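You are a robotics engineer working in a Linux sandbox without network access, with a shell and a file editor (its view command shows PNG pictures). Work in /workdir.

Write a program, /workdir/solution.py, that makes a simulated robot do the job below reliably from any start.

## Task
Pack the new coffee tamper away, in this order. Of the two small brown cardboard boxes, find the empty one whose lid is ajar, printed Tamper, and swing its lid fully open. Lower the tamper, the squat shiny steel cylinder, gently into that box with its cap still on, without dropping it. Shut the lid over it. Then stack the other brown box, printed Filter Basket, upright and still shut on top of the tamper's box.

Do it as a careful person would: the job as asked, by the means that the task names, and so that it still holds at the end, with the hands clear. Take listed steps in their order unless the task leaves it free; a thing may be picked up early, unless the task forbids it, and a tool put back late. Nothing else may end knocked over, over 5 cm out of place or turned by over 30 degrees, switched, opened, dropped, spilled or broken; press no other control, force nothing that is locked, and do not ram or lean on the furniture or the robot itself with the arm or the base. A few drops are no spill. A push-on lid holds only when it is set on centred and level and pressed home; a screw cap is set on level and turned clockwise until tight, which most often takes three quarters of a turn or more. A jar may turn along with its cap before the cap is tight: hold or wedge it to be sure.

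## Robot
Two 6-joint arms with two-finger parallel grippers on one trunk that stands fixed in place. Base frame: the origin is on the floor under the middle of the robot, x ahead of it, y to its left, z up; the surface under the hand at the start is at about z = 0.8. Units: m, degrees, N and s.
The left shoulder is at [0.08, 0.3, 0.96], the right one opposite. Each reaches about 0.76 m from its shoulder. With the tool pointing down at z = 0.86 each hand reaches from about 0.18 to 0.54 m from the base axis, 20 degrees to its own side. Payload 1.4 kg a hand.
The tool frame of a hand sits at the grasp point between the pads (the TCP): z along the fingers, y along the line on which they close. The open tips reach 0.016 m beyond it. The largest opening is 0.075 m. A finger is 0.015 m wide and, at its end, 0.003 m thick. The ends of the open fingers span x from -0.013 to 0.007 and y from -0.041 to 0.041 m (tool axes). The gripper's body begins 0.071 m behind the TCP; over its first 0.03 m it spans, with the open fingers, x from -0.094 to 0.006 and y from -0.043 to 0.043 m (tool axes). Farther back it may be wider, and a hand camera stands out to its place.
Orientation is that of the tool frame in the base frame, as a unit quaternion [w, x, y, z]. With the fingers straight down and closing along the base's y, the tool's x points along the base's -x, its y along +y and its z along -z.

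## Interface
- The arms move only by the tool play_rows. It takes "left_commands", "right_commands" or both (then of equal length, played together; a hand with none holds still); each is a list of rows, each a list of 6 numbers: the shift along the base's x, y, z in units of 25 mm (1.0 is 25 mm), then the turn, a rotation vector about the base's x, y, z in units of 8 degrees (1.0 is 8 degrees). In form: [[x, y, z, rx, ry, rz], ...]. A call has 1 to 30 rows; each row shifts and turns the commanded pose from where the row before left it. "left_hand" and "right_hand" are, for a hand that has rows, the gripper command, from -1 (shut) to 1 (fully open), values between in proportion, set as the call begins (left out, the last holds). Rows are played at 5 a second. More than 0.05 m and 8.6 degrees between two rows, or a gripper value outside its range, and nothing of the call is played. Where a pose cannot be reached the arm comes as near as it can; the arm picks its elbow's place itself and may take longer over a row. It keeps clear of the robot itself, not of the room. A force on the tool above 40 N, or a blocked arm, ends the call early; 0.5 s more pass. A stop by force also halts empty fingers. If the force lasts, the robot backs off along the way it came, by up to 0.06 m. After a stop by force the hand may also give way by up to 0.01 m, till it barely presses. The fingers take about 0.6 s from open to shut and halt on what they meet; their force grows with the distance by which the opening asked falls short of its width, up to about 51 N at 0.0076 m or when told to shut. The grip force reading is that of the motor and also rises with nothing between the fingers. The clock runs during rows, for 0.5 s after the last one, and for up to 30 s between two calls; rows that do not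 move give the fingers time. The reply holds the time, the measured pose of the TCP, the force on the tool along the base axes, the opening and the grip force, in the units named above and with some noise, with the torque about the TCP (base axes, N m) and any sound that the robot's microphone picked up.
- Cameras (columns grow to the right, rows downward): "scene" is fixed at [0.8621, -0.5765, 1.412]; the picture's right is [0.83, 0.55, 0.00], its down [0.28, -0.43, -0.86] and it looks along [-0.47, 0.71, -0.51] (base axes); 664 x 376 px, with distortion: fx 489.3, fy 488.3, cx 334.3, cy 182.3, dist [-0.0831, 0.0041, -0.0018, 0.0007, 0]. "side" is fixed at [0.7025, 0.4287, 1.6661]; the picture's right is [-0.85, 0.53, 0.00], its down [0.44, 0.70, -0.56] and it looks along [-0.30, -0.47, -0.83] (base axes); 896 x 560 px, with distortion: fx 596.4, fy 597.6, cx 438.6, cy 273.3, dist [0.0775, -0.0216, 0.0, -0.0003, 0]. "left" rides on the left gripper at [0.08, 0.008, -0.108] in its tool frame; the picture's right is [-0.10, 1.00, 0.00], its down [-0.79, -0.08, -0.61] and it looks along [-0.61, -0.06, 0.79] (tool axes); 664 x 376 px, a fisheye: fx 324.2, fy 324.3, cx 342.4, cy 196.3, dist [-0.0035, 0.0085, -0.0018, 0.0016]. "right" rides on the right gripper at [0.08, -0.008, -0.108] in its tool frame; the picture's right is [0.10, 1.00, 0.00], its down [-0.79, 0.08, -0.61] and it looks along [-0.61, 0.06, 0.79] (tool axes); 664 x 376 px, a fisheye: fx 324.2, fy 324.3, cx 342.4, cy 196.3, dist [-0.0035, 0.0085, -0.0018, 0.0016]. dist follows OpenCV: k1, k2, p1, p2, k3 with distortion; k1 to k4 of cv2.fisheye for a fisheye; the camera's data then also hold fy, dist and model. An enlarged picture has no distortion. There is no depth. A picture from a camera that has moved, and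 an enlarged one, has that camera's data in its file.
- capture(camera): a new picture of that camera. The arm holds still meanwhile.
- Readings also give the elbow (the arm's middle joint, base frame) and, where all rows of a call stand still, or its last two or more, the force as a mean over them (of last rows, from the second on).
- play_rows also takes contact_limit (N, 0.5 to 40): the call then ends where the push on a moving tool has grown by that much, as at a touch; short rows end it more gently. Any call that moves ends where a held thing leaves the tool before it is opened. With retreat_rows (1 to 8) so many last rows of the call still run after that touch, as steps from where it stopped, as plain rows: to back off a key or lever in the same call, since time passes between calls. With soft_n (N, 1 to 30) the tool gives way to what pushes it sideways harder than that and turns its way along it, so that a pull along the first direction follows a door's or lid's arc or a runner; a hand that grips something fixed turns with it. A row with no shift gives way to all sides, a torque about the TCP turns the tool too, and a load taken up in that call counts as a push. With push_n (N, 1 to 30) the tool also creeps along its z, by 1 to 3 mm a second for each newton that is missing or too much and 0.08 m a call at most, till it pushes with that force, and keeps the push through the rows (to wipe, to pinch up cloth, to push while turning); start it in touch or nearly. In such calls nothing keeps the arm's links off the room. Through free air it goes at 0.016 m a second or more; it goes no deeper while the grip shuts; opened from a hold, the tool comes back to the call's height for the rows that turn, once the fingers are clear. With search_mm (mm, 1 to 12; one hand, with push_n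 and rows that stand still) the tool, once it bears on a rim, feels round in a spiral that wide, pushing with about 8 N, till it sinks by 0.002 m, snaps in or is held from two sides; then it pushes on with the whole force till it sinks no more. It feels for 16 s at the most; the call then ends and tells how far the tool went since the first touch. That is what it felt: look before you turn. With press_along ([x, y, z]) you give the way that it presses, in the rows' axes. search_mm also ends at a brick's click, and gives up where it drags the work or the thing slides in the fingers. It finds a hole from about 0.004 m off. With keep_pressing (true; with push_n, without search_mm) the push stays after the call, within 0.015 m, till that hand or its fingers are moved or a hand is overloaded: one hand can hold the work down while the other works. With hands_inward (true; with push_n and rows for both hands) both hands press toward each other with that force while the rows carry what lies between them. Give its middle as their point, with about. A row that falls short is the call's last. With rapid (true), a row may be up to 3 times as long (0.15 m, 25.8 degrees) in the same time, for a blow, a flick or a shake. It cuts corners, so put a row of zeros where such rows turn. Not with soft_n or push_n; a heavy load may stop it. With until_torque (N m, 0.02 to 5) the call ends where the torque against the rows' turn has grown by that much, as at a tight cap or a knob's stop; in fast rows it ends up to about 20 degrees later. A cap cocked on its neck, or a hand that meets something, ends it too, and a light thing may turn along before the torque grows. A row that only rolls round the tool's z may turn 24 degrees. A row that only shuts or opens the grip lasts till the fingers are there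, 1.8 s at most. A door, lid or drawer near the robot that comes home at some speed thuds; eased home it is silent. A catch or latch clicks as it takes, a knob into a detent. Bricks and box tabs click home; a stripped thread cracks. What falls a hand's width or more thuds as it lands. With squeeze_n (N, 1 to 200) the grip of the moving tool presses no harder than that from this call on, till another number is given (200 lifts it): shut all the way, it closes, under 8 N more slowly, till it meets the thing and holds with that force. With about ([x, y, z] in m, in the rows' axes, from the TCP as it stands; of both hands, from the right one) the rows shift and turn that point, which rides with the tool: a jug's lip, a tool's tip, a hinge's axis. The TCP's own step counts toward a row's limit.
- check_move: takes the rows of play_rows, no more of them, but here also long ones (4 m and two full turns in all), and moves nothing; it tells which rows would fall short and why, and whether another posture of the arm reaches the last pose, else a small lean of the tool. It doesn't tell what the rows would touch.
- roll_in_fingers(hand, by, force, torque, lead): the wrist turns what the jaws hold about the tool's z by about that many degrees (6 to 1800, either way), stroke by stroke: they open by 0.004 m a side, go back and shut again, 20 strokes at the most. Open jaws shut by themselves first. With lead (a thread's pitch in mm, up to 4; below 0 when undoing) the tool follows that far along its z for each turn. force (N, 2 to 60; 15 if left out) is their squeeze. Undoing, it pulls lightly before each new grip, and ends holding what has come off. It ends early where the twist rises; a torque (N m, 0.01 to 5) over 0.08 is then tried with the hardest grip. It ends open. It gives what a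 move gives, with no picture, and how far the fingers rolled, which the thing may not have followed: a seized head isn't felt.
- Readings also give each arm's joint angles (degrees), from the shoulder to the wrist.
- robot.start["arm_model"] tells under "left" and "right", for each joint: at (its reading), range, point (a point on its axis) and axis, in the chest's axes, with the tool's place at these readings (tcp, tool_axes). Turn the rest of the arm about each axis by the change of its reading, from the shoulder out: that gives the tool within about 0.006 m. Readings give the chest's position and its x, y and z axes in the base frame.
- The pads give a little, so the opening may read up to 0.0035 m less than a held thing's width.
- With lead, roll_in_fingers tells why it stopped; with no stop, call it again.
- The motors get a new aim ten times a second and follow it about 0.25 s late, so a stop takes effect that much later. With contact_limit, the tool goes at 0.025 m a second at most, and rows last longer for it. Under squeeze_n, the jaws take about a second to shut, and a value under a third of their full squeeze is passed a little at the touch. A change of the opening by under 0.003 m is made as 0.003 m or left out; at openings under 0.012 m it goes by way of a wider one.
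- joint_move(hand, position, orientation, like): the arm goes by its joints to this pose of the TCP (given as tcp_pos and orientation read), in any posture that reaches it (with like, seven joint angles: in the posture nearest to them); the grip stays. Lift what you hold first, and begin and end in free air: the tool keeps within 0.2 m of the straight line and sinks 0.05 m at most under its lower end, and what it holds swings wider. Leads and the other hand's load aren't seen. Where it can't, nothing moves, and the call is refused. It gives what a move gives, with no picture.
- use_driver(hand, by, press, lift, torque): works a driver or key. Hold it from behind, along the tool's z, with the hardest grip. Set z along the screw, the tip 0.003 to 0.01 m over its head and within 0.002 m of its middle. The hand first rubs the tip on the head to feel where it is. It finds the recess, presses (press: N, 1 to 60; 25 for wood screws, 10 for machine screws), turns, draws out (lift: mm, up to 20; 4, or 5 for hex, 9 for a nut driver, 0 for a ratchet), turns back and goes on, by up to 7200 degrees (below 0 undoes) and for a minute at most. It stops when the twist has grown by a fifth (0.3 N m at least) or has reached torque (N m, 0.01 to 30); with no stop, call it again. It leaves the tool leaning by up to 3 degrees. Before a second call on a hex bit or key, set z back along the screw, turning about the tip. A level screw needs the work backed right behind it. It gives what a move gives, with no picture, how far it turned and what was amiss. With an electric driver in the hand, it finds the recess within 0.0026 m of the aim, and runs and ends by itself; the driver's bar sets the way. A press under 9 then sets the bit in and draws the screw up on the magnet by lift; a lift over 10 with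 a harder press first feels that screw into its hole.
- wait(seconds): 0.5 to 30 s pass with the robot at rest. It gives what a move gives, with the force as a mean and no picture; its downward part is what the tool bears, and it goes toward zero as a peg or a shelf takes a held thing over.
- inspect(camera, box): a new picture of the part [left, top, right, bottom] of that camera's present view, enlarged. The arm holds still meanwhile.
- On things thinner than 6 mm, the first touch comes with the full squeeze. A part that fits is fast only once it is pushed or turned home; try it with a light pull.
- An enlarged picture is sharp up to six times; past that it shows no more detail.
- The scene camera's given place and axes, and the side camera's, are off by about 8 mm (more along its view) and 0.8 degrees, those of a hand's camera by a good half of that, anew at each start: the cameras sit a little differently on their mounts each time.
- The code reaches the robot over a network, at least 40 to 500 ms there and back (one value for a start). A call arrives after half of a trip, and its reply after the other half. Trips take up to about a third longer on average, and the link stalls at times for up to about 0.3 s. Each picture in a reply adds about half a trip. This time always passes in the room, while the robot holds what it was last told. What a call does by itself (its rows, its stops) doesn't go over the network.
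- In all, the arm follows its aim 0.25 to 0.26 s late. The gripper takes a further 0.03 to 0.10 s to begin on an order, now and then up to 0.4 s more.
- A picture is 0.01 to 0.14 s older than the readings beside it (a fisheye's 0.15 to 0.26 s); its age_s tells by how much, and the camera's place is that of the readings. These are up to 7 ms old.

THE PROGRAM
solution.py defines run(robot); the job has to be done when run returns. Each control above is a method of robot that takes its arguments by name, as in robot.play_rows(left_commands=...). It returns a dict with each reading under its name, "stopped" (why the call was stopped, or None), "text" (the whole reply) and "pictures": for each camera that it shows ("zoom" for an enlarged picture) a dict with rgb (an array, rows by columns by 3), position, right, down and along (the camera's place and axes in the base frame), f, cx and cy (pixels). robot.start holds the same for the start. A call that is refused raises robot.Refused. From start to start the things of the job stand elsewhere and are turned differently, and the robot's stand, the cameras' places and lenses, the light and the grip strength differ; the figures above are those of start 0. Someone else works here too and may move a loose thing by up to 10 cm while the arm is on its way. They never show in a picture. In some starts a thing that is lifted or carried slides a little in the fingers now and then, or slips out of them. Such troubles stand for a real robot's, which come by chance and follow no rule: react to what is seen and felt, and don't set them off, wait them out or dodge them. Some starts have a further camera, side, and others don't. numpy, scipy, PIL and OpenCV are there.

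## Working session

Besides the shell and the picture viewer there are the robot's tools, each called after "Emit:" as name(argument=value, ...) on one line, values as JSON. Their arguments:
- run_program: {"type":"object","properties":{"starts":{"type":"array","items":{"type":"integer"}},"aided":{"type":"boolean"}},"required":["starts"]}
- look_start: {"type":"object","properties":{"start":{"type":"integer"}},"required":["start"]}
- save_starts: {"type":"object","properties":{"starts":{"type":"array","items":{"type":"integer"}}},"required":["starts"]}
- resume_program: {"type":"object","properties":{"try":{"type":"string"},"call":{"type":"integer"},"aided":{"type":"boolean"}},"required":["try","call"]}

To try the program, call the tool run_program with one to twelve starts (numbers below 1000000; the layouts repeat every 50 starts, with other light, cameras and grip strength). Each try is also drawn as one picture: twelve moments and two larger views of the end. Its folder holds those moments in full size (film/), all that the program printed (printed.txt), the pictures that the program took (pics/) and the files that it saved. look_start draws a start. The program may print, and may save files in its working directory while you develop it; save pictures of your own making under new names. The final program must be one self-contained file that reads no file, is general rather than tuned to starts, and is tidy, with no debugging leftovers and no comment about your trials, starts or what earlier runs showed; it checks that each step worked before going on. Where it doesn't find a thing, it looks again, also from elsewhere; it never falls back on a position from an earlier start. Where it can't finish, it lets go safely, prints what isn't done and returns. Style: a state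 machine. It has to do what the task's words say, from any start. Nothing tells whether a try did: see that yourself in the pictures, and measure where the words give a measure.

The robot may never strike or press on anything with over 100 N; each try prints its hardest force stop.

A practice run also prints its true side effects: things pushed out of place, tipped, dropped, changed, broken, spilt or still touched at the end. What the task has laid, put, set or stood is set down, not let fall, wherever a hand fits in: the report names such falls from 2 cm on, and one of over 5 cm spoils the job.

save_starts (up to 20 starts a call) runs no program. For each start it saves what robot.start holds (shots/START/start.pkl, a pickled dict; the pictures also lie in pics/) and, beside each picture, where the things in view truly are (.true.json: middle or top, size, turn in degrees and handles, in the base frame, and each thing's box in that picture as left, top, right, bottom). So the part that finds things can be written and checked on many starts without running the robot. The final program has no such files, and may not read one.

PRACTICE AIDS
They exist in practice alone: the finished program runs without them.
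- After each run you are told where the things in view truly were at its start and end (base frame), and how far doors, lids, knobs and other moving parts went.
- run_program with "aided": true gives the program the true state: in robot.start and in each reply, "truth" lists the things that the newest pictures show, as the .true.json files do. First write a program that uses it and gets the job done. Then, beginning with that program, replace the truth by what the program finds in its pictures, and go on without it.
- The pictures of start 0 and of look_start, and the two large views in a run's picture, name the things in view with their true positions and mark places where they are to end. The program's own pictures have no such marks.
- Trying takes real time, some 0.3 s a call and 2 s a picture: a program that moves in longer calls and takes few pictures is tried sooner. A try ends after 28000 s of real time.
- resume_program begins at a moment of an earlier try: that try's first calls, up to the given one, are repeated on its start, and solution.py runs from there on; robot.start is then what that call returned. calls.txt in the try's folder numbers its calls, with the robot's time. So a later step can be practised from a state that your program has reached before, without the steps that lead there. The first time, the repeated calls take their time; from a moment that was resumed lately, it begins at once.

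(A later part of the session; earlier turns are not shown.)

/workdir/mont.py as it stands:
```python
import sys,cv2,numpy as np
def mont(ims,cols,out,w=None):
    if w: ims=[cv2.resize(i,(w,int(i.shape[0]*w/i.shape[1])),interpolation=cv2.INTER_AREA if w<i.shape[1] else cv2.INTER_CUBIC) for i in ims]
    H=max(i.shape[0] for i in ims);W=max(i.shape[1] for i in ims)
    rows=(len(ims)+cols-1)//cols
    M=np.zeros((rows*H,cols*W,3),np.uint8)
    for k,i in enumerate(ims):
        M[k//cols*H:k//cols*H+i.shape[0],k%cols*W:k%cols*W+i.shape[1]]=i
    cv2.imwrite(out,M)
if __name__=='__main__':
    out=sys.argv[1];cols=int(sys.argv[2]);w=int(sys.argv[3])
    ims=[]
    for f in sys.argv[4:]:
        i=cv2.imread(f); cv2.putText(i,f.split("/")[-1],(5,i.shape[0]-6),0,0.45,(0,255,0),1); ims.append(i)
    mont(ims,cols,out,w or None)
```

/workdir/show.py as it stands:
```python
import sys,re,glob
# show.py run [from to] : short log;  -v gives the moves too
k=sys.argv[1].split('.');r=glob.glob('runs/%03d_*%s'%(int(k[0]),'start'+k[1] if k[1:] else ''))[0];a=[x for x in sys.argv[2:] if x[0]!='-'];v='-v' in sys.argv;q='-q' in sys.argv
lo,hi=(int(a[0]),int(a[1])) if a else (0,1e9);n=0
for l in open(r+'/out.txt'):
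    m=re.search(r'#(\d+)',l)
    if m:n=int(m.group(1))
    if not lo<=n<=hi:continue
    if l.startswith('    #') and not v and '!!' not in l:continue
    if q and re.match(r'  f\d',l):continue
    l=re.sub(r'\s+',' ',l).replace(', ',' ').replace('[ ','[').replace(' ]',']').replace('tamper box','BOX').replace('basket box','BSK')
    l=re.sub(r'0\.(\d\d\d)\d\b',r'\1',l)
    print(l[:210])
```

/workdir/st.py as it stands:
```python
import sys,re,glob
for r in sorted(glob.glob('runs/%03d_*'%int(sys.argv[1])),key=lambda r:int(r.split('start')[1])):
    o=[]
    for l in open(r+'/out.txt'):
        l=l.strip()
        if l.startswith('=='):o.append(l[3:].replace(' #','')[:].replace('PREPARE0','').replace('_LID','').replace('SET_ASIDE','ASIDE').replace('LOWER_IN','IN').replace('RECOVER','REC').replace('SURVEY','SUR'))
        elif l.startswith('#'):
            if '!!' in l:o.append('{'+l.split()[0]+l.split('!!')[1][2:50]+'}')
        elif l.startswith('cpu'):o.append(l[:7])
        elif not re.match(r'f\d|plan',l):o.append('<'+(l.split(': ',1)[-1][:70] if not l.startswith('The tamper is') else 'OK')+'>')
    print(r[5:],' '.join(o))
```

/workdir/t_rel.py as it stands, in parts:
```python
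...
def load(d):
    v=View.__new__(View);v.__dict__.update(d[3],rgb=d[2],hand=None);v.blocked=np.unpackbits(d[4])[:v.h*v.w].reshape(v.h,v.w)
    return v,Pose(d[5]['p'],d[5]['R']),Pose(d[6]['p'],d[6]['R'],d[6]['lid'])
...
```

Emit:
run_program(starts=[8,11,13,45,102,119,140,137,149,123,148,146], aided=true)

```text
start 8: the program ran to its end; ended at 471 s after 244 calls; force stops 0; side effects: none; picture: runs/021_start8/film.png
truly, at the start (base frame, m): tamper box lid middle [0.52, -0.158, 0.894], turned to 44.3 degrees (shut 0.0, open 150.0); coffee tamper middle [0.651, 0.058, 0.845], turned -70.0 degrees; tamper box middle [0.525, -0.157, 0.834], turned -82.0 degrees; basket box middle [0.519, 0.284, 0.832], turned 29.0 degrees; basket box lid middle [0.517, 0.288, 0.864], turned to -0.0 degrees (shut 0.0, open 150.0); tamping mat middle [0.56, -0.33, 0.803], turned -86.0 degrees; espresso cup middle [0.525, 0.51, 0.828], turned 180.0 degrees; kitchen scale middle [0.58, -0.56, 0.809], turned -90.0 degrees; kitchen scale tare button middle [0.494, -0.615, 0.819], slid to -0.0 (shut 0.0, open 0.002); milk pitcher middle [0.651, 0.485, 0.847], turned 60.0 degrees; espresso cup middle [0.54, 0.6, 0.828], turned 110.0 degrees; bubble wrap middle [0.644, 0.081, 0.803], its own corners [[0.595, 0.178, 0.809], [0.597, -0.017, 0.809], [0.703, -0.02, 0.803], [0.695, 0.179, 0.803]], 100% lying open; teaspoon middle [0.715, -0.36, 0.807], turned -10.0 degrees; tamper cap middle [0.651, 0.058, 0.818], turned -70.0 degrees; sugar bowl middle [0.74, -0.445, 0.82], turned -90.0 degrees; latte cup middle [0.756, 0.071, 0.839], turned -90.0 degrees
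truly, at the end (base frame, m): tamper box lid middle [0.533, -0.156, 0.868], turned to -0.0 degrees (shut 0.0, open 150.0); tamper box middle [0.529, -0.157, 0.834], turned -80.0 degrees; basket box middle [0.387, 0.035, 0.832], turned -27.0 degrees; basket box lid middle [0.389, 0.039, 0.864], turned to -0.0 degrees (shut 0.0, open 150.0); tamping mat middle [0.56, -0.33, 0.803], turned -86.0 degrees; espresso cup middle [0.525, 0.51, 0.828], turned 180.0 degrees; kitchen scale tare button middle [0.494, -0.615, 0.819], slid to -0.0 (shut 0.0, open 0.002); kitchen scale middle [0.58, -0.56, 0.809], turned -90.0 degrees
truly, parts that move: tamper box lid turns from 0 (shut) to 150 (open) degrees: 44.3 at the start, -0 to 150 on the way, -0 at the end; basket box lid turns from 0 (shut) to 150 (open) degrees: -0 at the start, -0 to -0 on the way, -0 at the end; kitchen scale tare button slides from 0 (shut) to 2 (open) mm: -0 at the start, -0 to -0 on the way, -0 at the end; brew lever turns from 0 (shut) to 62 (open) degrees: -0 at the start, -0 to -0 on the way, -0 at the end; steam wand turns from 0 (shut) to 55 (open) degrees: -0 at the start, -0 to -0 on the way, -0 at the end; piston rod slides from 0 (shut) to 36 (open) mm: -0 at the start, -0 to -0 on the way, -0 at the end; steam knob turns from 0 (shut) to 120 (open) degrees: 0 at the start, 0 to 0 on the way, 0 at the end

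start 11: the program ran to its end; ended at 437 s after 230 calls; force stops 0; side effects: none; picture: runs/021_start11/film.png
truly, at the start (base frame, m): tamper box lid middle [0.55, -0.154, 0.894], turned to 44.3 degrees (shut 0.0, open 150.0); coffee tamper middle [0.701, -0.042, 0.845], turned -70.0 degrees; tamper box middle [0.555, -0.153, 0.834], turned -79.0 degrees; basket box middle [0.764, 0.246, 0.832], turned -47.0 degrees; espresso cup middle [0.575, 0.41, 0.828], turned 180.0 degrees; tamping mat middle [0.61, -0.43, 0.803], turned -86.0 degrees; espresso cup middle [0.59, 0.5, 0.828], turned 110.0 degrees; milk pitcher middle [0.701, 0.385, 0.847], turned 60.0 degrees; basket box lid middle [0.767, 0.249, 0.864], turned to -0.0 degrees (shut 0.0, open 150.0); tamper cap middle [0.701, -0.042, 0.818], turned -70.0 degrees; bubble wrap middle [0.694, -0.019, 0.803], its own corners [[0.645, 0.078, 0.809], [0.647, -0.117, 0.809], [0.753, -0.12, 0.803], [0.745, 0.079, 0.803]], 100% lying open; teaspoon middle [0.765, -0.46, 0.807], turned -10.0 degrees; kitchen scale middle [0.63, -0.66, 0.809], turned -90.0 degrees; brew lever middle [0.647, 0.62, 1.048], turned to -0.0 degrees (shut 0.0, open 62.0); kitchen scale tare button middle [0.544, -0.715, 0.819], slid to -0.0 (shut 0.0, open 0.002)
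truly, at the end (base frame, m): tamper box lid middle [0.561, -0.151, 0.868], turned to -0.0 degrees (shut 0.0, open 150.0); tamper box middle [0.556, -0.152, 0.834], turned -77.0 degrees; basket box middle [0.551, -0.151, 0.901], turned -82.0 degrees; basket box lid middle [0.556, -0.151, 0.934], turned to -0.0 degrees (shut 0.0, open 150.0); espresso cup middle [0.575, 0.41, 0.828], turned 180.0 degrees; espresso cup middle [0.59, 0.5, 0.828], turned 110.0 degrees; tamping mat middle [0.61, -0.43, 0.803], turned -86.0 degrees
truly, parts that move: tamper box lid turns from 0 (shut) to 150 (open) degrees: 44.3 at the start, -0 to 150 on the way, -0 at the end; basket box lid turns from 0 (shut) to 150 (open) degrees: -0 at the start, -0 to 0.2 on the way, -0 at the end; brew lever turns from 0 (shut) to 62 (open) degrees: -0 at the start, -0 to -0 on the way, -0 at the end; kitchen scale tare button slides from 0 (shut) to 2 (open) mm: -0 at the start, -0 to -0 on the way, -0 at the end; steam wand turns from 0 (shut) to 55 (open) degrees: -0 at the start, -0 to -0 on the way, -0 at the end; steam knob turns from 0 (shut) to 120 (open) degrees: 0 at the start, 0 to 0 on the way, 0 at the end

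start 13: the program ran to its end; ended at 332 s after 164 calls; force stops 0; side effects: none; picture: runs/021_start13/film.png
truly, at the start (base frame, m): tamper box lid middle [0.522, -0.189, 0.894], turned to 44.3 degrees (shut 0.0, open 150.0); coffee tamper middle [0.751, 0.058, 0.845], turned -70.0 degrees; tamper box middle [0.527, -0.188, 0.834], turned -83.0 degrees; basket box middle [0.79, 0.237, 0.832], turned 104.0 degrees; tamping mat middle [0.66, -0.33, 0.803], turned -86.0 degrees; espresso cup middle [0.625, 0.51, 0.828], turned 180.0 degrees; kitchen scale tare button middle [0.594, -0.615, 0.819], slid to -0.0 (shut 0.0, open 0.002); espresso cup middle [0.64, 0.6, 0.828], turned 110.0 degrees; kitchen scale middle [0.68, -0.56, 0.809], turned -90.0 degrees; basket box lid middle [0.786, 0.236, 0.864], turned to -0.0 degrees (shut 0.0, open 150.0); milk pitcher middle [0.751, 0.485, 0.847], turned 60.0 degrees; bubble wrap middle [0.744, 0.081, 0.803], its own corners [[0.695, 0.178, 0.809], [0.697, -0.017, 0.809], [0.803, -0.02, 0.803], [0.795, 0.179, 0.803]], 100% lying open; tamper cap middle [0.751, 0.058, 0.818], turned -70.0 degrees; teaspoon middle [0.815, -0.36, 0.807], turned -10.0 degrees
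truly, at the end (base frame, m): tamper box lid middle [0.502, -0.193, 0.868], turned to -0.0 degrees (shut 0.0, open 150.0); coffee tamper middle [0.751, 0.058, 0.845], turned -70.0 degrees; tamper box middle [0.498, -0.195, 0.834], turned -69.0 degrees; basket box middle [0.79, 0.237, 0.832], turned 104.0 degrees; tamping mat middle [0.66, -0.33, 0.803], turned -86.0 degrees; espresso cup middle [0.625, 0.51, 0.828], turned 180.0 degrees
truly, parts that move: tamper box lid turns from 0 (shut) to 150 (open) degrees: 44.3 at the start, -0 to 44.3 on the way, -0 at the end; kitchen scale tare button slides from 0 (shut) to 2 (open) mm: -0 at the start, -0 to -0 on the way, -0 at the end; basket box lid turns from 0 (shut) to 150 (open) degrees: -0 at the start, -0 to -0 on the way, -0 at the end

start 45: the program ran to its end; ended at 355 s after 191 calls; force stops 0; side effects: none; picture: runs/021_start45/film.png
truly, at the start (base frame, m): tamper box lid middle [0.387, -0.157, 0.894], turned to 44.3 degrees (shut 0.0, open 150.0); coffee tamper middle [0.701, 0.008, 0.845], turned -70.0 degrees; tamper box middle [0.39, -0.162, 0.834], turned -148.0 degrees; basket box middle [0.792, 0.213, 0.832], turned -129.0 degrees; tamping mat middle [0.61, -0.38, 0.803], turned -86.0 degrees; espresso cup middle [0.575, 0.46, 0.828], turned 180.0 degrees; espresso cup middle [0.59, 0.55, 0.828], turned 110.0 degrees; milk pitcher middle [0.701, 0.435, 0.847], turned 60.0 degrees; kitchen scale middle [0.63, -0.61, 0.809], turned -90.0 degrees; kitchen scale tare button middle [0.544, -0.665, 0.819], slid to -0.0 (shut 0.0, open 0.002); bubble wrap middle [0.694, 0.031, 0.803], its own corners [[0.645, 0.128, 0.809], [0.647, -0.067, 0.809], [0.753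, -0.07, 0.803], [0.745, 0.129, 0.803]], 100% lying open; basket box lid middle [0.795, 0.21, 0.864], turned to -0.0 degrees (shut 0.0, open 150.0); teaspoon middle [0.765, -0.41, 0.807], turned -10.0 degrees; tamper cap middle [0.701, 0.008, 0.818], turned -70.0 degrees; sugar bowl middle [0.79, -0.495, 0.82], turned -90.0 degrees
truly, at the end (base frame, m): tamper box lid middle [0.391, -0.163, 0.868], turned to -0.0 degrees (shut 0.0, open 150.0); tamper box middle [0.388, -0.159, 0.834], turned -151.0 degrees; basket box middle [0.39, -0.163, 0.901], turned -153.0 degrees; basket box lid middle [0.393, -0.167, 0.934], turned to -0.0 degrees (shut 0.0, open 150.0); espresso cup middle [0.575, 0.46, 0.828], turned 180.0 degrees; tamping mat middle [0.61, -0.38, 0.803], turned -86.0 degrees; espresso cup middle [0.59, 0.55, 0.828], turned 110.0 degrees
truly, parts that move: tamper box lid turns from 0 (shut) to 150 (open) degrees: 44.3 at the start, -0 to 150 on the way, -0 at the end; kitchen scale tare button slides from 0 (shut) to 2 (open) mm: -0 at the start, -0 to -0 on the way, -0 at the end; basket box lid turns from 0 (shut) to 150 (open) degrees: -0 at the start, -0 to 0.4 on the way, -0 at the end; steam wand turns from 0 (shut) to 55 (open) degrees: -0 at the start, -0 to -0 on the way, -0 at the end; brew lever turns from 0 (shut) to 62 (open) degrees: -0 at the start, -0 to -0 on the way, -0 at the end; steam knob turns from 0 (shut) to 120 (open) degrees: 0 at the start, 0 to 0 on the way, 0 at the end

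start 102: the program ran to its end; ended at 337 s after 166 calls; force stops 0; side effects: none; picture: runs/021_start102/film.png
truly, at the start (base frame, m): tamper box lid middle [0.586, 0.02, 0.894], turned to 44.3 degrees (shut 0.0, open 150.0); coffee tamper middle [0.751, 0.058, 0.845], turned -70.0 degrees; tamper box middle [0.591, 0.022, 0.834], turned -73.0 degrees; basket box middle [0.623, 0.322, 0.832], turned -137.0 degrees; basket box lid middle [0.626, 0.319, 0.864], turned to -0.0 degrees (shut 0.0, open 150.0); tamping mat middle [0.66, -0.33, 0.803], turned -86.0 degrees; espresso cup middle [0.625, 0.51, 0.828], turned 180.0 degrees; kitchen scale tare button middle [0.594, -0.615, 0.819], slid to -0.0 (shut 0.0, open 0.002); espresso cup middle [0.64, 0.6, 0.828], turned 110.0 degrees; kitchen scale middle [0.68, -0.56, 0.809], turned -90.0 degrees; milk pitcher middle [0.751, 0.485, 0.847], turned 60.0 degrees; bubble wrap middle [0.744, 0.081, 0.803], its own corners [[0.695, 0.178, 0.809], [0.697, -0.017, 0.809], [0.803, -0.02, 0.803], [0.795, 0.179, 0.803]], 100% lying open; tamper cap middle [0.751, 0.058, 0.818], turned -70.0 degrees
truly, at the end (base frame, m): tamper box lid middle [0.597, 0.024, 0.868], turned to -0.0 degrees (shut 0.0, open 150.0); tamper box middle [0.593, 0.023, 0.834], turned -74.0 degrees; basket box middle [0.591, 0.021, 0.901], turned 101.0 degrees; right table drawer middle [0.524, -0.4, 0.707], slid to 0.0 (shut 0.0, open 0.28); tamping mat middle [0.66, -0.33, 0.803], turned -86.0 degrees; basket box lid middle [0.587, 0.02, 0.934], turned to -0.0 degrees (shut 0.0, open 150.0); espresso cup middle [0.625, 0.51, 0.828], turned 180.0 degrees
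truly, parts that move: tamper box lid turns from 0 (shut) to 150 (open) degrees: 44.3 at the start, -0 to 150 on the way, -0 at the end; basket box lid turns from 0 (shut) to 150 (open) degrees: -0 at the start, -0 to -0 on the way, -0 at the end; kitchen scale tare button slides from 0 (shut) to 2 (open) mm: -0 at the start, -0 to -0 on the way, -0 at the end; brew lever turns from 0 (shut) to 62 (open) degrees: -0 at the start, -0 to -0 on the way, -0 at the end; steam wand turns from 0 (shut) to 55 (open) degrees: -0 at the start, -0 to -0 on the way, -0 at the end; right table drawer slides from 0 (shut) to 280 (open) mm: 0 at the start, 0 to 0 on the way, 0 at the end

start 119: the program ran to its end; ended at 521 s after 226 calls; force stops 0; side effects: none; picture: runs/021_start119/film.png
truly, at the start (base frame, m): tamper box lid middle [0.595, -0.146, 0.894], turned to 44.3 degrees (shut 0.0, open 150.0); coffee tamper middle [0.701, 0.008, 0.845], turned -70.0 degrees; tamper box middle [0.6, -0.146, 0.834], turned -85.0 degrees; basket box middle [0.728, 0.259, 0.832], turned 82.0 degrees; tamping mat middle [0.61, -0.38, 0.803], turned -86.0 degrees; espresso cup middle [0.575, 0.46, 0.828], turned 180.0 degrees; espresso cup middle [0.59, 0.55, 0.828], turned 110.0 degrees; basket box lid middle [0.724, 0.26, 0.864], turned to -0.0 degrees (shut 0.0, open 150.0); milk pitcher middle [0.701, 0.435, 0.847], turned 60.0 degrees; kitchen scale middle [0.63, -0.61, 0.809], turned -90.0 degrees; kitchen scale tare button middle [0.544, -0.665, 0.819], slid to -0.0 (shut 0.0, open 0.002); bubble wrap middle [0.694, 0.031, 0.803], its own corners [[0.645, 0.128, 0.809], [0.647, -0.067, 0.809], [0.753, -0.07, 0.803], [0.745, 0.129, 0.803]],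 100% lying open; teaspoon middle [0.765, -0.41, 0.807], turned -10.0 degrees; tamper cap middle [0.701, 0.008, 0.818], turned -70.0 degrees; sugar bowl middle [0.79, -0.495, 0.82], turned -90.0 degrees
truly, at the end (base frame, m): tamper box lid middle [0.609, -0.151, 0.868], turned to -0.0 degrees (shut 0.0, open 150.0); tamper box middle [0.604, -0.151, 0.834], turned -98.0 degrees; basket box middle [0.608, -0.155, 0.901], turned -7.0 degrees; espresso cup middle [0.575, 0.46, 0.828], turned 180.0 degrees; basket box lid middle [0.608, -0.151, 0.934], turned to -0.0 degrees (shut 0.0, open 150.0); tamping mat middle [0.61, -0.38, 0.803], turned -86.0 degrees; espresso cup middle [0.59, 0.55, 0.828], turned 110.0 degrees
truly, parts that move: tamper box lid turns from 0 (shut) to 150 (open) degrees: 44.3 at the start, -0 to 150 on the way, -0 at the end; basket box lid turns from 0 (shut) to 150 (open) degrees: -0 at the start, -0 to 0.1 on the way, -0 at the end; kitchen scale tare button slides from 0 (shut) to 2 (open) mm: -0 at the start, -0 to -0 on the way, -0 at the end; brew lever turns from 0 (shut) to 62 (open) degrees: -0 at the start, -0 to -0 on the way, -0 at the end; piston rod slides from 0 (shut) to 36 (open) mm: -0 at the start, -0 to -0 on the way, -0 at the end; steam wand turns from 0 (shut) to 55 (open) degrees: -0 at the start, -0 to -0 on the way, -0 at the end; steam knob turns from 0 (shut) to 120 (open) degrees: 0 at the start, 0 to 0 on the way, 0 at the end

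start 140: the program ran to its end; ended at 330 s after 192 calls; force stops 0; side effects: none; picture: runs/021_start140/film.png
truly, at the start (base frame, m): tamper box lid middle [0.455, -0.189, 0.894], turned to 44.3 degrees (shut 0.0, open 150.0); coffee tamper middle [0.701, -0.042, 0.845], turned -70.0 degrees; tamper box middle [0.46, -0.19, 0.834], turned -101.0 degrees; basket box middle [0.68, 0.246, 0.832], turned 75.0 degrees; espresso cup middle [0.575, 0.41, 0.828], turned 180.0 degrees; tamping mat middle [0.61, -0.43, 0.803], turned -86.0 degrees; espresso cup middle [0.59, 0.5, 0.828], turned 110.0 degrees; basket box lid middle [0.676, 0.247, 0.864], turned to -0.0 degrees (shut 0.0, open 150.0); milk pitcher middle [0.701, 0.385, 0.847], turned 60.0 degrees; tamper cap middle [0.701, -0.042, 0.818], turned -70.0 degrees; bubble wrap middle [0.694, -0.019, 0.803], its own corners [[0.645, 0.078, 0.809], [0.647, -0.117, 0.809], [0.753, -0.12, 0.803], [0.745, 0.079, 0.803]], 100% lying open; teaspoon middle [0.765, -0.46, 0.807], turned -10.0 degrees; kitchen scale middle [0.63, -0.66, 0.809], turned -90.0 degrees; brew lever middle [0.647, 0.62, 1.048], turned to -0.0 degrees (shut 0.0, open 62.0); kitchen scale tare button middle [0.544, -0.715, 0.819], slid to -0.0 (shut 0.0, open 0.002)
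truly, at the end (base frame, m): tamper box lid middle [0.447, -0.186, 0.868], turned to -0.0 degrees (shut 0.0, open 150.0); tamper box middle [0.443, -0.185, 0.834], turned -110.0 degrees; basket box middle [0.443, -0.187, 0.901], turned 66.0 degrees; basket box lid middle [0.439, -0.185, 0.934], turned to -0.0 degrees (shut 0.0, open 150.0); espresso cup middle [0.575, 0.41, 0.828], turned 180.0 degrees; espresso cup middle [0.59, 0.5, 0.828], turned 110.0 degrees; tamping mat middle [0.61, -0.43, 0.803], turned -86.0 degrees
truly, parts that move: tamper box lid turns from 0 (shut) to 150 (open) degrees: 44.3 at the start, -0 to 150 on the way, -0 at the end; basket box lid turns from 0 (shut) to 150 (open) degrees: -0 at the start, -0 to -0 on the way, -0 at the end; brew lever turns from 0 (shut) to 62 (open) degrees: -0 at the start, -0 to -0 on the way, -0 at the end; kitchen scale tare button slides from 0 (shut) to 2 (open) mm: -0 at the start, -0 to -0 on the way, -0 at the end; steam wand turns from 0 (shut) to 55 (open) degrees: -0 at the start, -0 to -0 on the way, -0 at the end

start 137: the program ran to its end; ended at 354 s after 178 calls; force stops 0; side effects: none; picture: runs/021_start137/film.png
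truly, at the start (base frame, m): tamper box lid middle [0.588, -0.099, 0.894], turned to 44.3 degrees (shut 0.0, open 150.0); coffee tamper middle [0.651, 0.058, 0.845], turned -70.0 degrees; tamper box middle [0.586, -0.094, 0.834], turned 18.0 degrees; basket box middle [0.495, 0.19, 0.832], turned -51.0 degrees; basket box lid middle [0.498, 0.193, 0.864], turned to -0.0 degrees (shut 0.0, open 150.0); tamping mat middle [0.56, -0.33, 0.803], turned -86.0 degrees; espresso cup middle [0.525, 0.51, 0.828], turned 180.0 degrees; kitchen scale middle [0.58, -0.56, 0.809], turned -90.0 degrees; milk pitcher middle [0.651, 0.485, 0.847], turned 60.0 degrees; espresso cup middle [0.54, 0.6, 0.828], turned 110.0 degrees; kitchen scale tare button middle [0.494, -0.615, 0.819], slid to -0.0 (shut 0.0, open 0.002); bubble wrap middle [0.644, 0.081, 0.803], its own corners [[0.595, 0.178, 0.809], [0.597, -0.017, 0.809], [0.703, -0.02, 0.803], [0.695, 0.179, 0.803]], 100% lying open; teaspoon middle [0.715, -0.36, 0.807], turned -10.0 degrees; tamper cap middle [0.651, 0.058, 0.818], turned -70.0 degrees; sugar bowl middle [0.74, -0.445, 0.82], turned -90.0 degrees; latte cup middle [0.756, 0.071, 0.839], turned -90.0 degrees
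truly, at the end (base frame, m): tamper box lid middle [0.584, -0.091, 0.868], turned to -0.0 degrees (shut 0.0, open 150.0); coffee tamper middle [0.587, -0.096, 0.842], turned -67.0 degrees; tamper box middle [0.586, -0.095, 0.834], turned 17.0 degrees; basket box middle [0.583, -0.096, 0.901], turned -69.0 degrees; tamping mat middle [0.56, -0.33, 0.803], turned -86.0 degrees; espresso cup middle [0.525, 0.51, 0.828], turned 180.0 degrees; basket box lid middle [0.587, -0.095, 0.934], turned to -0.0 degrees (shut 0.0, open 150.0); kitchen scale tare button middle [0.494, -0.615, 0.819], slid to -0.0 (shut 0.0, open 0.002); espresso cup middle [0.54, 0.6, 0.828], turned 110.0 degrees; tamper cap middle [0.587, -0.096, 0.815], turned -67.0 degrees; kitchen scale middle [0.58, -0.56, 0.809], turned -90.0 degrees
truly, parts that move: tamper box lid turns from 0 (shut) to 150 (open) degrees: 44.3 at the start, -0 to 150 on the way, -0 at the end; basket box lid turns from 0 (shut) to 150 (open) degrees: -0 at the start, -0 to -0 on the way, -0 at the end; kitchen scale tare button slides from 0 (shut) to 2 (open) mm: -0 at the start, -0 to -0 on the way, -0 at the end

start 149: the program ran to its end; ended at 347 s after 163 calls; force stops 0; side effects: none; picture: runs/021_start149/film.png
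truly, at the start (base frame, m): tamper box lid middle [0.535, -0.003, 0.894], turned to 44.3 degrees (shut 0.0, open 150.0); coffee tamper middle [0.701, 0.058, 0.845], turned -70.0 degrees; tamper box middle [0.538, -0.007, 0.834], turned -142.0 degrees; basket box middle [0.575, 0.194, 0.832], turned 80.0 degrees; basket box lid middle [0.571, 0.195, 0.864], turned to -0.0 degrees (shut 0.0, open 150.0); tamping mat middle [0.61, -0.33, 0.803], turned -86.0 degrees; espresso cup middle [0.575, 0.51, 0.828], turned 180.0 degrees; kitchen scale tare button middle [0.544, -0.615, 0.819], slid to -0.0 (shut 0.0, open 0.002); kitchen scale middle [0.63, -0.56, 0.809], turned -90.0 degrees; espresso cup middle [0.59, 0.6, 0.828], turned 110.0 degrees; milk pitcher middle [0.701, 0.485, 0.847], turned 60.0 degrees; bubble wrap middle [0.694, 0.081, 0.803], its own corners [[0.645, 0.178, 0.809], [0.647, -0.017, 0.809], [0.753, -0.02, 0.803], [0.745, 0.179, 0.803]], 100% lying open; tamper cap middle [0.701, 0.058, 0.818], turned -70.0 degrees; teaspoon middle [0.765, -0.36, 0.807], turned -10.0 degrees; sugar bowl middle [0.79, -0.445, 0.82], turned -90.0 degrees
truly, at the end (base frame, m): tamper box lid middle [0.542, -0.009, 0.868], turned to -0.0 degrees (shut 0.0, open 150.0); tamper box middle [0.539, -0.006, 0.834], turned -135.0 degrees; basket box middle [0.54, -0.011, 0.901], turned 43.0 degrees; tamping mat middle [0.61, -0.33, 0.803], turned -86.0 degrees; espresso cup middle [0.575, 0.51, 0.828], turned 180.0 degrees; basket box lid middle [0.538, -0.008, 0.934], turned to -0.0 degrees (shut 0.0, open 150.0); kitchen scale tare button middle [0.544, -0.615, 0.819], slid to -0.0 (shut 0.0, open 0.002)
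truly, parts that move: tamper box lid turns from 0 (shut) to 150 (open) degrees: 44.3 at the start, -0 to 150 on the way, -0 at the end; basket box lid turns from 0 (shut) to 150 (open) degrees: -0 at the start, -0 to -0 on the way, -0 at the end; kitchen scale tare button slides from 0 (shut) to 2 (open) mm: -0 at the start, -0 to -0 on the way, -0 at the end

start 123: the program ran to its end; ended at 398 s after 247 calls; force stops 0; side effects: none; picture: runs/021_start123/film.png
truly, at the start (base frame, m): tamper box lid middle [0.428, -0.11, 0.894], turned to 44.3 degrees (shut 0.0, open 150.0); coffee tamper middle [0.751, 0.058, 0.845], turned -70.0 degrees; tamper box middle [0.423, -0.113, 0.834], turned 118.0 degrees; basket box middle [0.72, 0.351, 0.832], turned 70.0 degrees; tamping mat middle [0.66, -0.33, 0.803], turned -86.0 degrees; espresso cup middle [0.625, 0.51, 0.828], turned 180.0 degrees; basket box lid middle [0.716, 0.353, 0.864], turned to -0.0 degrees (shut 0.0, open 150.0); kitchen scale tare button middle [0.594, -0.615, 0.819], slid to -0.0 (shut 0.0, open 0.002); espresso cup middle [0.64, 0.6, 0.828], turned 110.0 degrees; kitchen scale middle [0.68, -0.56, 0.809], turned -90.0 degrees; milk pitcher middle [0.751, 0.485, 0.847], turned 60.0 degrees; bubble wrap middle [0.744, 0.081, 0.803], its own corners [[0.695, 0.178, 0.809], [0.697, -0.017, 0.809], [0.803, -0.02, 0.803], [0.795, 0.179, 0.803]], 100% lying open; tamper cap middle [0.751, 0.058, 0.818], turned -70.0 degrees
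truly, at the end (base frame, m): tamper box lid middle [0.427, -0.11, 0.868], turned to -0.0 degrees (shut 0.0, open 150.0); tamper box middle [0.431, -0.108, 0.834], turned 117.0 degrees; basket box middle [0.431, -0.106, 0.901], turned 27.0 degrees; basket box lid middle [0.429, -0.102, 0.934], turned to -0.0 degrees (shut 0.0, open 150.0); tamping mat middle [0.66, -0.33, 0.803], turned -86.0 degrees; espresso cup middle [0.625, 0.51, 0.828], turned 180.0 degrees
truly, parts that move: tamper box lid turns from 0 (shut) to 150 (open) degrees: 44.3 at the start, -0 to 150 on the way, -0 at the end; basket box lid turns from 0 (shut) to 150 (open) degrees: -0 at the start, -0 to 0.1 on the way, -0 at the end; kitchen scale tare button slides from 0 (shut) to 2 (open) mm: -0 at the start, -0 to -0 on the way, -0 at the end; right table drawer slides from 0 (shut) to 280 (open) mm: 0 at the start, 0 to 0 on the way, 0 at the end; steam wand turns from 0 (shut) to 55 (open) degrees: -0 at the start, -0 to -0 on the way, -0 at the end; steam knob turns from 0 (shut) to 120 (open) degrees: 0 at the start, 0 to 0 on the way, 0 at the end; brew lever turns from 0 (shut) to 62 (open) degrees: -0 at the start, -0 to -0 on the way, -0 at the end

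start 148: the program ran to its end; ended at 375 s after 193 calls; force stops 0; side effects: none; picture: runs/021_start148/film.png
truly, at the start (base frame, m): tamper box lid middle [0.449, -0.097, 0.894], turned to 44.3 degrees (shut 0.0, open 150.0); coffee tamper middle [0.751, 0.058, 0.845], turned -70.0 degrees; tamper box middle [0.452, -0.093, 0.834], turned -35.0 degrees; basket box middle [0.637, 0.32, 0.832], turned -6.0 degrees; basket box lid middle [0.637, 0.324, 0.864], turned to -0.0 degrees (shut 0.0, open 150.0); tamping mat middle [0.66, -0.33, 0.803], turned -86.0 degrees; espresso cup middle [0.625, 0.51, 0.828], turned 180.0 degrees; kitchen scale tare button middle [0.594, -0.615, 0.819], slid to -0.0 (shut 0.0, open 0.002); espresso cup middle [0.64, 0.6, 0.828], turned 110.0 degrees; kitchen scale middle [0.68, -0.56, 0.809], turned -90.0 degrees; milk pitcher middle [0.751, 0.485, 0.847], turned 60.0 degrees; bubble wrap middle [0.744, 0.081, 0.803], its own corners [[0.695, 0.178, 0.809], [0.697, -0.017, 0.809], [0.803, -0.02, 0.803], [0.795, 0.179, 0.803]], 100% lying open; tamper cap middle [0.751, 0.058, 0.818], turned -70.0 degrees
truly, at the end (base frame, m): tamper box lid middle [0.434, -0.118, 0.868], turned to -0.0 degrees (shut 0.0, open 150.0); tamper box middle [0.432, -0.122, 0.834], turned -32.0 degrees; basket box middle [0.428, -0.127, 0.901], turned -38.0 degrees; basket box lid middle [0.43, -0.123, 0.934], turned to -0.0 degrees (shut 0.0, open 150.0); right table drawer middle [0.524, -0.4, 0.707], slid to 0.0 (shut 0.0, open 0.28); tamping mat middle [0.66, -0.33, 0.803], turned -86.0 degrees; espresso cup middle [0.625, 0.51, 0.828], turned 180.0 degrees
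truly, parts that move: tamper box lid turns from 0 (shut) to 150 (open) degrees: 44.3 at the start, -0 to 150 on the way, -0 at the end; basket box lid turns from 0 (shut) to 150 (open) degrees: -0 at the start, -0 to -0 on the way, -0 at the end; kitchen scale tare button slides from 0 (shut) to 2 (open) mm: -0 at the start, -0 to -0 on the way, -0 at the end; brew lever turns from 0 (shut) to 62 (open) degrees: -0 at the start, -0 to -0 on the way, -0 at the end; steam wand turns from 0 (shut) to 55 (open) degrees: -0 at the start, -0 to -0 on the way, -0 at the end; right table drawer slides from 0 (shut) to 280 (open) mm: 0 at the start, 0 to 0 on the way, 0 at the end

start 146: the program ran to its end; ended at 403 s after 234 calls; force stops 0; side effects: none; picture: runs/021_start146/film.png
truly, at the start (base frame, m): tamper box lid middle [0.446, -0.187, 0.894], turned to 44.3 degrees (shut 0.0, open 150.0); coffee tamper middle [0.701, 0.008, 0.845], turned -70.0 degrees; tamper box middle [0.442, -0.184, 0.834], turned 54.0 degrees; basket box middle [0.774, 0.251, 0.832], turned -95.0 degrees; tamping mat middle [0.61, -0.38, 0.803], turned -86.0 degrees; espresso cup middle [0.575, 0.46, 0.828], turned 180.0 degrees; espresso cup middle [0.59, 0.55, 0.828], turned 110.0 degrees; milk pitcher middle [0.701, 0.435, 0.847], turned 60.0 degrees; basket box lid middle [0.778, 0.251, 0.864], turned to -0.0 degrees (shut 0.0, open 150.0); kitchen scale middle [0.63, -0.61, 0.809], turned -90.0 degrees; kitchen scale tare button middle [0.544, -0.665, 0.819], slid to -0.0 (shut 0.0, open 0.002); bubble wrap middle [0.694, 0.031, 0.803], its own corners [[0.645, 0.128, 0.809], [0.647, -0.067, 0.809], [0.753, -0.07, 0.803], [0.745, 0.129, 0.803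]], 100% lying open; teaspoon middle [0.765, -0.41, 0.807], turned -10.0 degrees; tamper cap middle [0.701, 0.008, 0.818], turned -70.0 degrees; sugar bowl middle [0.79, -0.495, 0.82], turned -90.0 degrees
truly, at the end (base frame, m): tamper box lid middle [0.442, -0.179, 0.868], turned to -0.0 degrees (shut 0.0, open 150.0); tamper box middle [0.445, -0.182, 0.834], turned 48.0 degrees; basket box middle [0.451, -0.188, 0.901], turned -134.0 degrees; basket box lid middle [0.454, -0.191, 0.934], turned to 1.2 degrees (shut 0.0, open 150.0); espresso cup middle [0.575, 0.46, 0.828], turned 180.0 degrees; tamping mat middle [0.61, -0.38, 0.803], turned -86.0 degrees; espresso cup middle [0.59, 0.55, 0.828], turned 110.0 degrees
truly, parts that move: tamper box lid turns from 0 (shut) to 150 (open) degrees: 44.3 at the start, -0 to 150 on the way, -0 at the end; basket box lid turns from 0 (shut) to 150 (open) degrees: -0 at the start, -0 to 1.2 on the way, 1.2 at the end; kitchen scale tare button slides from 0 (shut) to 2 (open) mm: -0 at the start, -0 to -0 on the way, -0 at the end; steam wand turns from 0 (shut) to 55 (open) degrees: -0 at the start, -0 to -0 on the way, -0 at the end; steam knob turns from 0 (shut) to 120 (open) degrees: 0 at the start, 0 to 0 on the way, 0 at the end
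```

```bash
cd /workdir; python3 st.py 21 | sed -e "s/{#[0-9]*'heard: thud'\]}/T/g" | cut -c1-700
```

```text
021_start8  SUR6 OPEN15 PICK32 ASIDE50 PICK60 IN72 SHUT135 PICK163 STACK174 <the box has moved> REC177 SUR181 STACK184 <the tamper box isn't where it was last seen> REC187 SUR191 STACK194 <the tamper box isn't where it was last seen> REC197 SUR201 STACK204 <the tamper box isn't where it was last seen> REC207 SUR211 STACK214 <the tamper box isn't where it was last seen> GIVE_UP219 <stack the basket box on it.> ASIDE219 REC240 cpu 37 
021_start11  SUR6 OPEN12 PICK33 ASIDE54 PICK70 IN80 SHUT123 T <the lid is not shut> REC149 SUR153 PICK157 NUDGE159 PICK174 <something is in the way of the left hand> REC186 SUR190 PICK194 STACK210 CHECK227 <OK> cpu 27 
021_start13  SUR6 OPEN16 <the tamper box isn't where it was last seen> REC34 SUR38 OPEN43 <the lid is not fully open> REC70 SUR74 OPEN79 <the tamper box isn't where it was last seen> REC102 SUR106 OPEN111 <the lid is not fully open> REC131 SUR135 OPEN140 <the lid is not fully open> GIVE_UP160 <open the tamper's box; lower the tamper into it; shut its lid; stack t> REC160 cpu 30 
021_start45  SUR6 OPEN12 PICK32 <something is in the way of the right hand> REC46 SUR50 PICK55 ASIDE69 PICK80 IN93 SHUT124 T PICK146 NUDGE149 PICK160 STACK171 CHECK188 <OK> cpu 22 
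021_start102  SUR6 OPEN12 PICK28 ASIDE43 PICK59 IN76 SHUT109 T PICK136 STACK146 CHECK163 <OK> cpu 16 
021_start119  SUR6 OPEN12 <the tamper box has moved> REC35 SUR39 OPEN44 PICK63 ASIDE78 {#79'stopped in row 30 (left hand): the arm was bloc} <the left arm stopped in row 30 (left hand): the arm was blocked; the c> REC79 SUR82 ASIDE86 PICK105 IN116 SHUT142 T PICK165 ASIDE175 PICK195 STACK207 CHECK223 <OK> cpu 31 
021_start123  SUR6 OPEN12 PICK31 ASIDE55 PICK68 IN79 <the tamper keeps meeting the rim> REC130 SUR133 IN137 SHUT196 PICK216 STACK227 CHECK244 <OK> cpu 27 
021_start137  SUR6 OPEN14 PICK37 ASIDE51 PICK66 IN81 SHUT112 T PICK138 STACK156 CHECK175 <OK> cpu 26 
021_start140  SUR6 OPEN12 <the tamper box isn't where it was last seen> REC36 SUR40 OPEN45 PICK62 ASIDE76 PICK92 IN106 SHUT143 T PICK164 STACK173 CHECK189 <OK> cpu 24 
021_start146  SUR6 OPEN12 <the tamper box isn't where it was last seen> REC30 SUR34 OPEN39 PICK55 ASIDE68 PICK82 IN93 <the tamper keeps meeting the rim> REC133 SUR136 IN140 SHUT182 T PICK204 STACK215 CHECK231 <OK> cpu 30 
021_start148  SUR6 OPEN12 <the lid is not fully open> REC32 SUR36 OPEN41 PICK56 ASIDE69 {#70'stopped in row 30 (left hand): the arm was bloc} <the left arm stopped in row 30 (left hand): the arm was blocked; the c> REC70 {#71'left hand out of reach, approached as far as th} SUR73 ASIDE77 PICK94 IN107 SHUT137 T PICK163 STACK174 CHECK190 <OK> cpu 25 
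021_start149  SUR6 OPEN16 PICK33 ASIDE46 PICK61 IN73 SHUT110 T PICK134 STACK145 CHECK160 <OK> cpu 25 
```

```bash
cd /workdir; python3 show.py 21.13 16 35 -v | cut -c1-175; cat t_open.py | head -20; python3 t_open.py 21 OPEN_LID | cut -c1-220
```

```text
== OPEN_LID #16 
 plan ('right' 'tilt 34' 'over -7' 0.0) 
 #17 t28 r n20 [540 -154 968] lag [-0.5 -0.4 0.5] F [-5.2 -3.5 -1.2] op 074 0.1 | B[527 -188 834]/0 L44.3 [751 58 845]/180 
 #18 t34 r n7 [541 -153 967] lag [-1.3 -1.2 1.4] F [-2.8 -2.2 -0.1] op 000 0.1 | B[527 -188 834]/0 L44.3 [751 58 845]/180 
 f11 #19 fit BOX [528.2 -180.7 801.2] yaw 8.1 tilt [0.1 -0.2] lid 45.6 m0.95 s0.95 l0.91 v1.00 ERR [1.6 6.7 1.2] y1.1 l1.3 
 #20 t37 r n8 [560 -160 936] lag [0.7 0.5 -2.6] F [-0.6 0.8 1.3] op 000 0.1 | B[527 -188 834]/0 L44.3 [751 58 845]/180 
 f12 #21 fit BOX [528. -183.5 800.6] yaw 7.8 tilt [-0.1 -0.4] lid 45.3 m0.90 s0.90 l0.84 v0.99 ERR [0.7 3.5 0.9] y0.8 l1.0 
 #22 t39 r n3 [0.561 -162 931] lag [0.2 0.2 1.8] F [-0.3 0.8 1.2] op 000 0.2 | B[527 -188 834]/0 L44.3 [751 58 845]/180 
 f13 #23 fit BOX [527.7 -183.9 801.] yaw 7.7 tilt [-0. -0.3] lid 45.5 m0.90 s0.90 l0.84 v0.95 ERR [0.7 3.4 1.1] y0.7 l1.2 
 #24 t42 r n9 [0.578 -0.174 894] lag [-0.6 0.9 -0.] F [-3.7 -1.8 1.6] op 000 0.0 | B[527 -188 834]/0 L44.3 [751 58 845]/180 
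 f14 #25 fit BOX [526.4 -185.3 800.9] yaw 7.5 tilt [0.1 -0.] lid 46.0 m0.87 s0.87 l0.87 v0.75 ERR [-0.4 2.6 0.8] y0.5 l1.7 
 #26 t45 r n11 [558 -176 907] lag [0.1 -0.2 3.4] F [4.2 2.2 -1.0] op 000 0.0 | B[517 -190 834]/0 L32.2 [751 58 845]/180 
 #27 t49 r n19 [538 -178 0.899] lag [-0.5 -0.9 -0.9] F [3.5 1.8 -1.7] op 000 0.0 | B[505 -193 834]/0 L14.2 [751 58 845]/180 
 #28 t51 r n7 [532 -180 920] lag [1. 0.7 -0.1] F [5.2 3.2 0.4] op 000 0.1 | B[505 -193 834]/0 L14.2 [751 58 845]/180 
 #29 t54 r n7 [508 -182 930] lag [-1.4 -0.4 0.7] F [9.3 4.5 -0.8] op 000 0.0 | B[505 -193 834]/0 L14.2 [751 58 845]/180 
 #30 t56 r n8 [480 -187 921] lag [1.6 0.5 -0.6] F [6.9 4.2 0.1] op 000 0.0 | B[505 -193 834]/0 L14.2 [751 58 845]/180 
 #31 t58 r n7 [462 -189 899] lag [-0.5 0.3 0.1] F [3.9 2.3 -0.6] op 000 0.1 | B[505 -193 834]/0 L14.2 [751 58 845]/180 
 #32 t59 r n3 [468 -189 901] lag [1.2 0.9 -1.8] F [-4.4 -2.2 0.1] op 000 0.0 | B[505 -193 834]/0 L14.2 [751 58 845]/180 
 #33 t61 r n7 [446 -0.172 947] lag [-0.7 -1.9 4.1] F [0.7 -0.3 -1.9] op 000 0.2 | B[505 -193 834]/0 L14.2 [751 58 845]/180 
 f15 #34 fit BOX [522.3 -187.6 798.] yaw 18.6 tilt [-0.8 6.] lid 134.8 m0.51 s0.51 l0.48 v0.87 ERR [15.1 21.1 -3.9] y-3.4 l120.6 
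OPEN_LID: the BOX isn't where it was last seen 
== RECOVER #34 
 #35 t64 r n7 [447 -169 947] lag [-1.1 -2.9 -0.1] F [0.2 -0.4 1.0] op 000 0.0 | B[505 -193 834]/0 L14.2 [751 58 845]/180 
import glob,re,sys
for r in sorted(glob.glob('runs/0*')):
    if int(r[5:8])<int(sys.argv[1]): continue
    try: L=open(r+'/out.txt').read().split('\n')
    except: continue
    st=None;cur=None
    for l in L+['== END #0']:
        if l.startswith('=='):
            if cur and cur[1]: print(r[5:],st[:4],cur[0],' '.join(cur[1][-9:]))
            st=l.split()[1]; cur=['',[]] if st in sys.argv[2:] else None
        elif cur is not None:
            if l.startswith('  plan'): cur[0]=re.sub(r"[',()]",'',l[7:])
            m=re.search(r'\]/(\d+) L([\d.]+)',l)
            if m:
                s='%s/%.0f'%(m.group(1),float(m.group(2)))
                if not cur[1] or cur[1][-1]!=s: cur[1].append(s)
021_start102 OPEN left tilt 54 over -3 0.075 0/44 0/53 0/63 0/82 0/108 0/132 2/150 0/150
021_start11 OPEN left tilt 70 over -12 0.075 0/44 0/54 0/63 0/84 0/109 0/132 2/150 0/150
021_start119 OPEN right tilt 46 over -7 0.075 0/44 0/42
021_start119 OPEN right tilt 50 over -4 0.075 0/42 0/50 0/54 0/74 0/100 0/122 0/150
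021_start123 OPEN right tilt 22 over -22 0.075 0/44 0/55 0/64 0/85 0/108 0/130 1/150 2/150 0/150
021_start13 OPEN right tilt 34 over -7 0.0 0/44 0/32 0/14
021_start13 OPEN right tilt 38 over -20 0.0 0/14 0/13 0/8 0/0
021_start13 OPEN left tilt 62 over -12 0.075 0/0
021_start137 OPEN right tilt 39 over -9 0.075 0/44 0/53 0/62 0/84 0/107 0/130 1/150 3/150 0/150
021_start140 OPEN right tilt 44 over -9 0.0 0/44 0/48 0/25 0/26
021_start140 OPEN right tilt 39 over -11 0.075 1/32 0/37 1/56 0/83 0/106 0/131 3/150 4/150 0/150
021_start146 OPEN right tilt 22 over -12 0.075 0/44 0/53 14/26 19/35 0/28
021_start146 OPEN right tilt 22 over -11 0.075 0/28 0/33 0/43 0/60 0/83 0/106 0/127 2/150 0/150
021_start148 OPEN left tilt 42 over -19 0.075 0/44 1/55 0/62 4/91 12/111 0/119 0/137 0/141
021_start148 OPEN left tilt 38 over -8 0.075 0/141 2/150 4/150 0/150
021_start149 OPEN right tilt 38 over -13 0.075 0/44 0/55 0/64 0/87 0/109 0/131 3/150 6/150 0/150
021_start45 OPEN right tilt 22 over -8 0.075 0/44 0/57 0/61 0/84 0/108 0/132 2/150 0/150
021_start8 OPEN left tilt 62 over -7 0.075 0/44 0/56 0/66 0/85 0/109 0/133 3/150 1/150 0/150
```

```bash
cd /workdir; d=runs/021_start13; ls $d/pics/*.png | head -22 | xargs -n1 basename | tr '\n' ' '; ls $d/film; python3 - <<'E'
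import pickle,numpy as np
from scipy.spatial.transform import Rotation as Rot
np.set_printoptions(suppress=True,precision=2)
for r,n in(('021_start13',24),('021_start140',22),('020_start13',24)):
    log,st=pickle.load(open('runs/%s/log.pkl'%r,'rb'))
    s=log[n-1][2];print(r,s['right_tcp_pos'],Rot.from_quat(np.roll(s['right_orientation'],-1)).as_matrix().T.tolist().__repr__()[:0],Rot.from_quat(np.roll(s['right_orientation'],-1)).as_matrix().T,s['right_joint angles'])
E
```

```text
000_left.png 000_right.png 000_scene.png 000_side.png 002_left.png 006_right.png 009_side.png 010_zoom.png 011_zoom.png 012_zoom.png 013_zoom.png 015_zoom.png 016_zoom.png 017_zoom.png 018_zoom.png 019_scene.png 024_right.png 026_right.png 028_right.png 031_right.png 043_right.png 050_side.png 00_0s.png
01_20s.png
02_41s.png
03_61s.png
04_83s.png
05_99s.png
06_128s.png
07_153s.png
08_194s.png
09_231s.png
10_284s.png
11_332s.png
021_start13 [0.578, -0.174, 0.8945]  [[ 0.08 -0.93  0.37]
 [-0.88 -0.24 -0.42]
 [ 0.48 -0.29 -0.83]] [26.3, 47.1, 0.0, 68.8, 44.2, 117.9, -79.1]
021_start140 [0.4965, -0.2295, 0.9243]  [[ 0.23  0.7   0.67]
 [ 0.97 -0.25 -0.08]
 [ 0.11  0.67 -0.73]] [-9.9, 36.0, 0.0, 86.9, 57.2, 47.3, 96.1]
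020_start13 [0.5249, -0.1958, 0.9288]  [[-0.02  0.83  0.56]
 [ 0.99 -0.07  0.14]
 [ 0.15  0.55 -0.82]] [-3.2, 38.4, 0.0, 77.6, 55.6, 55.9, 90.7]
```

```bash
cd /workdir; d=runs/021_start13; python3 mont.py v/m.png 2 664 $d/pics/031_right.png $d/film/02_41s.png
```

```text
(no output)
```

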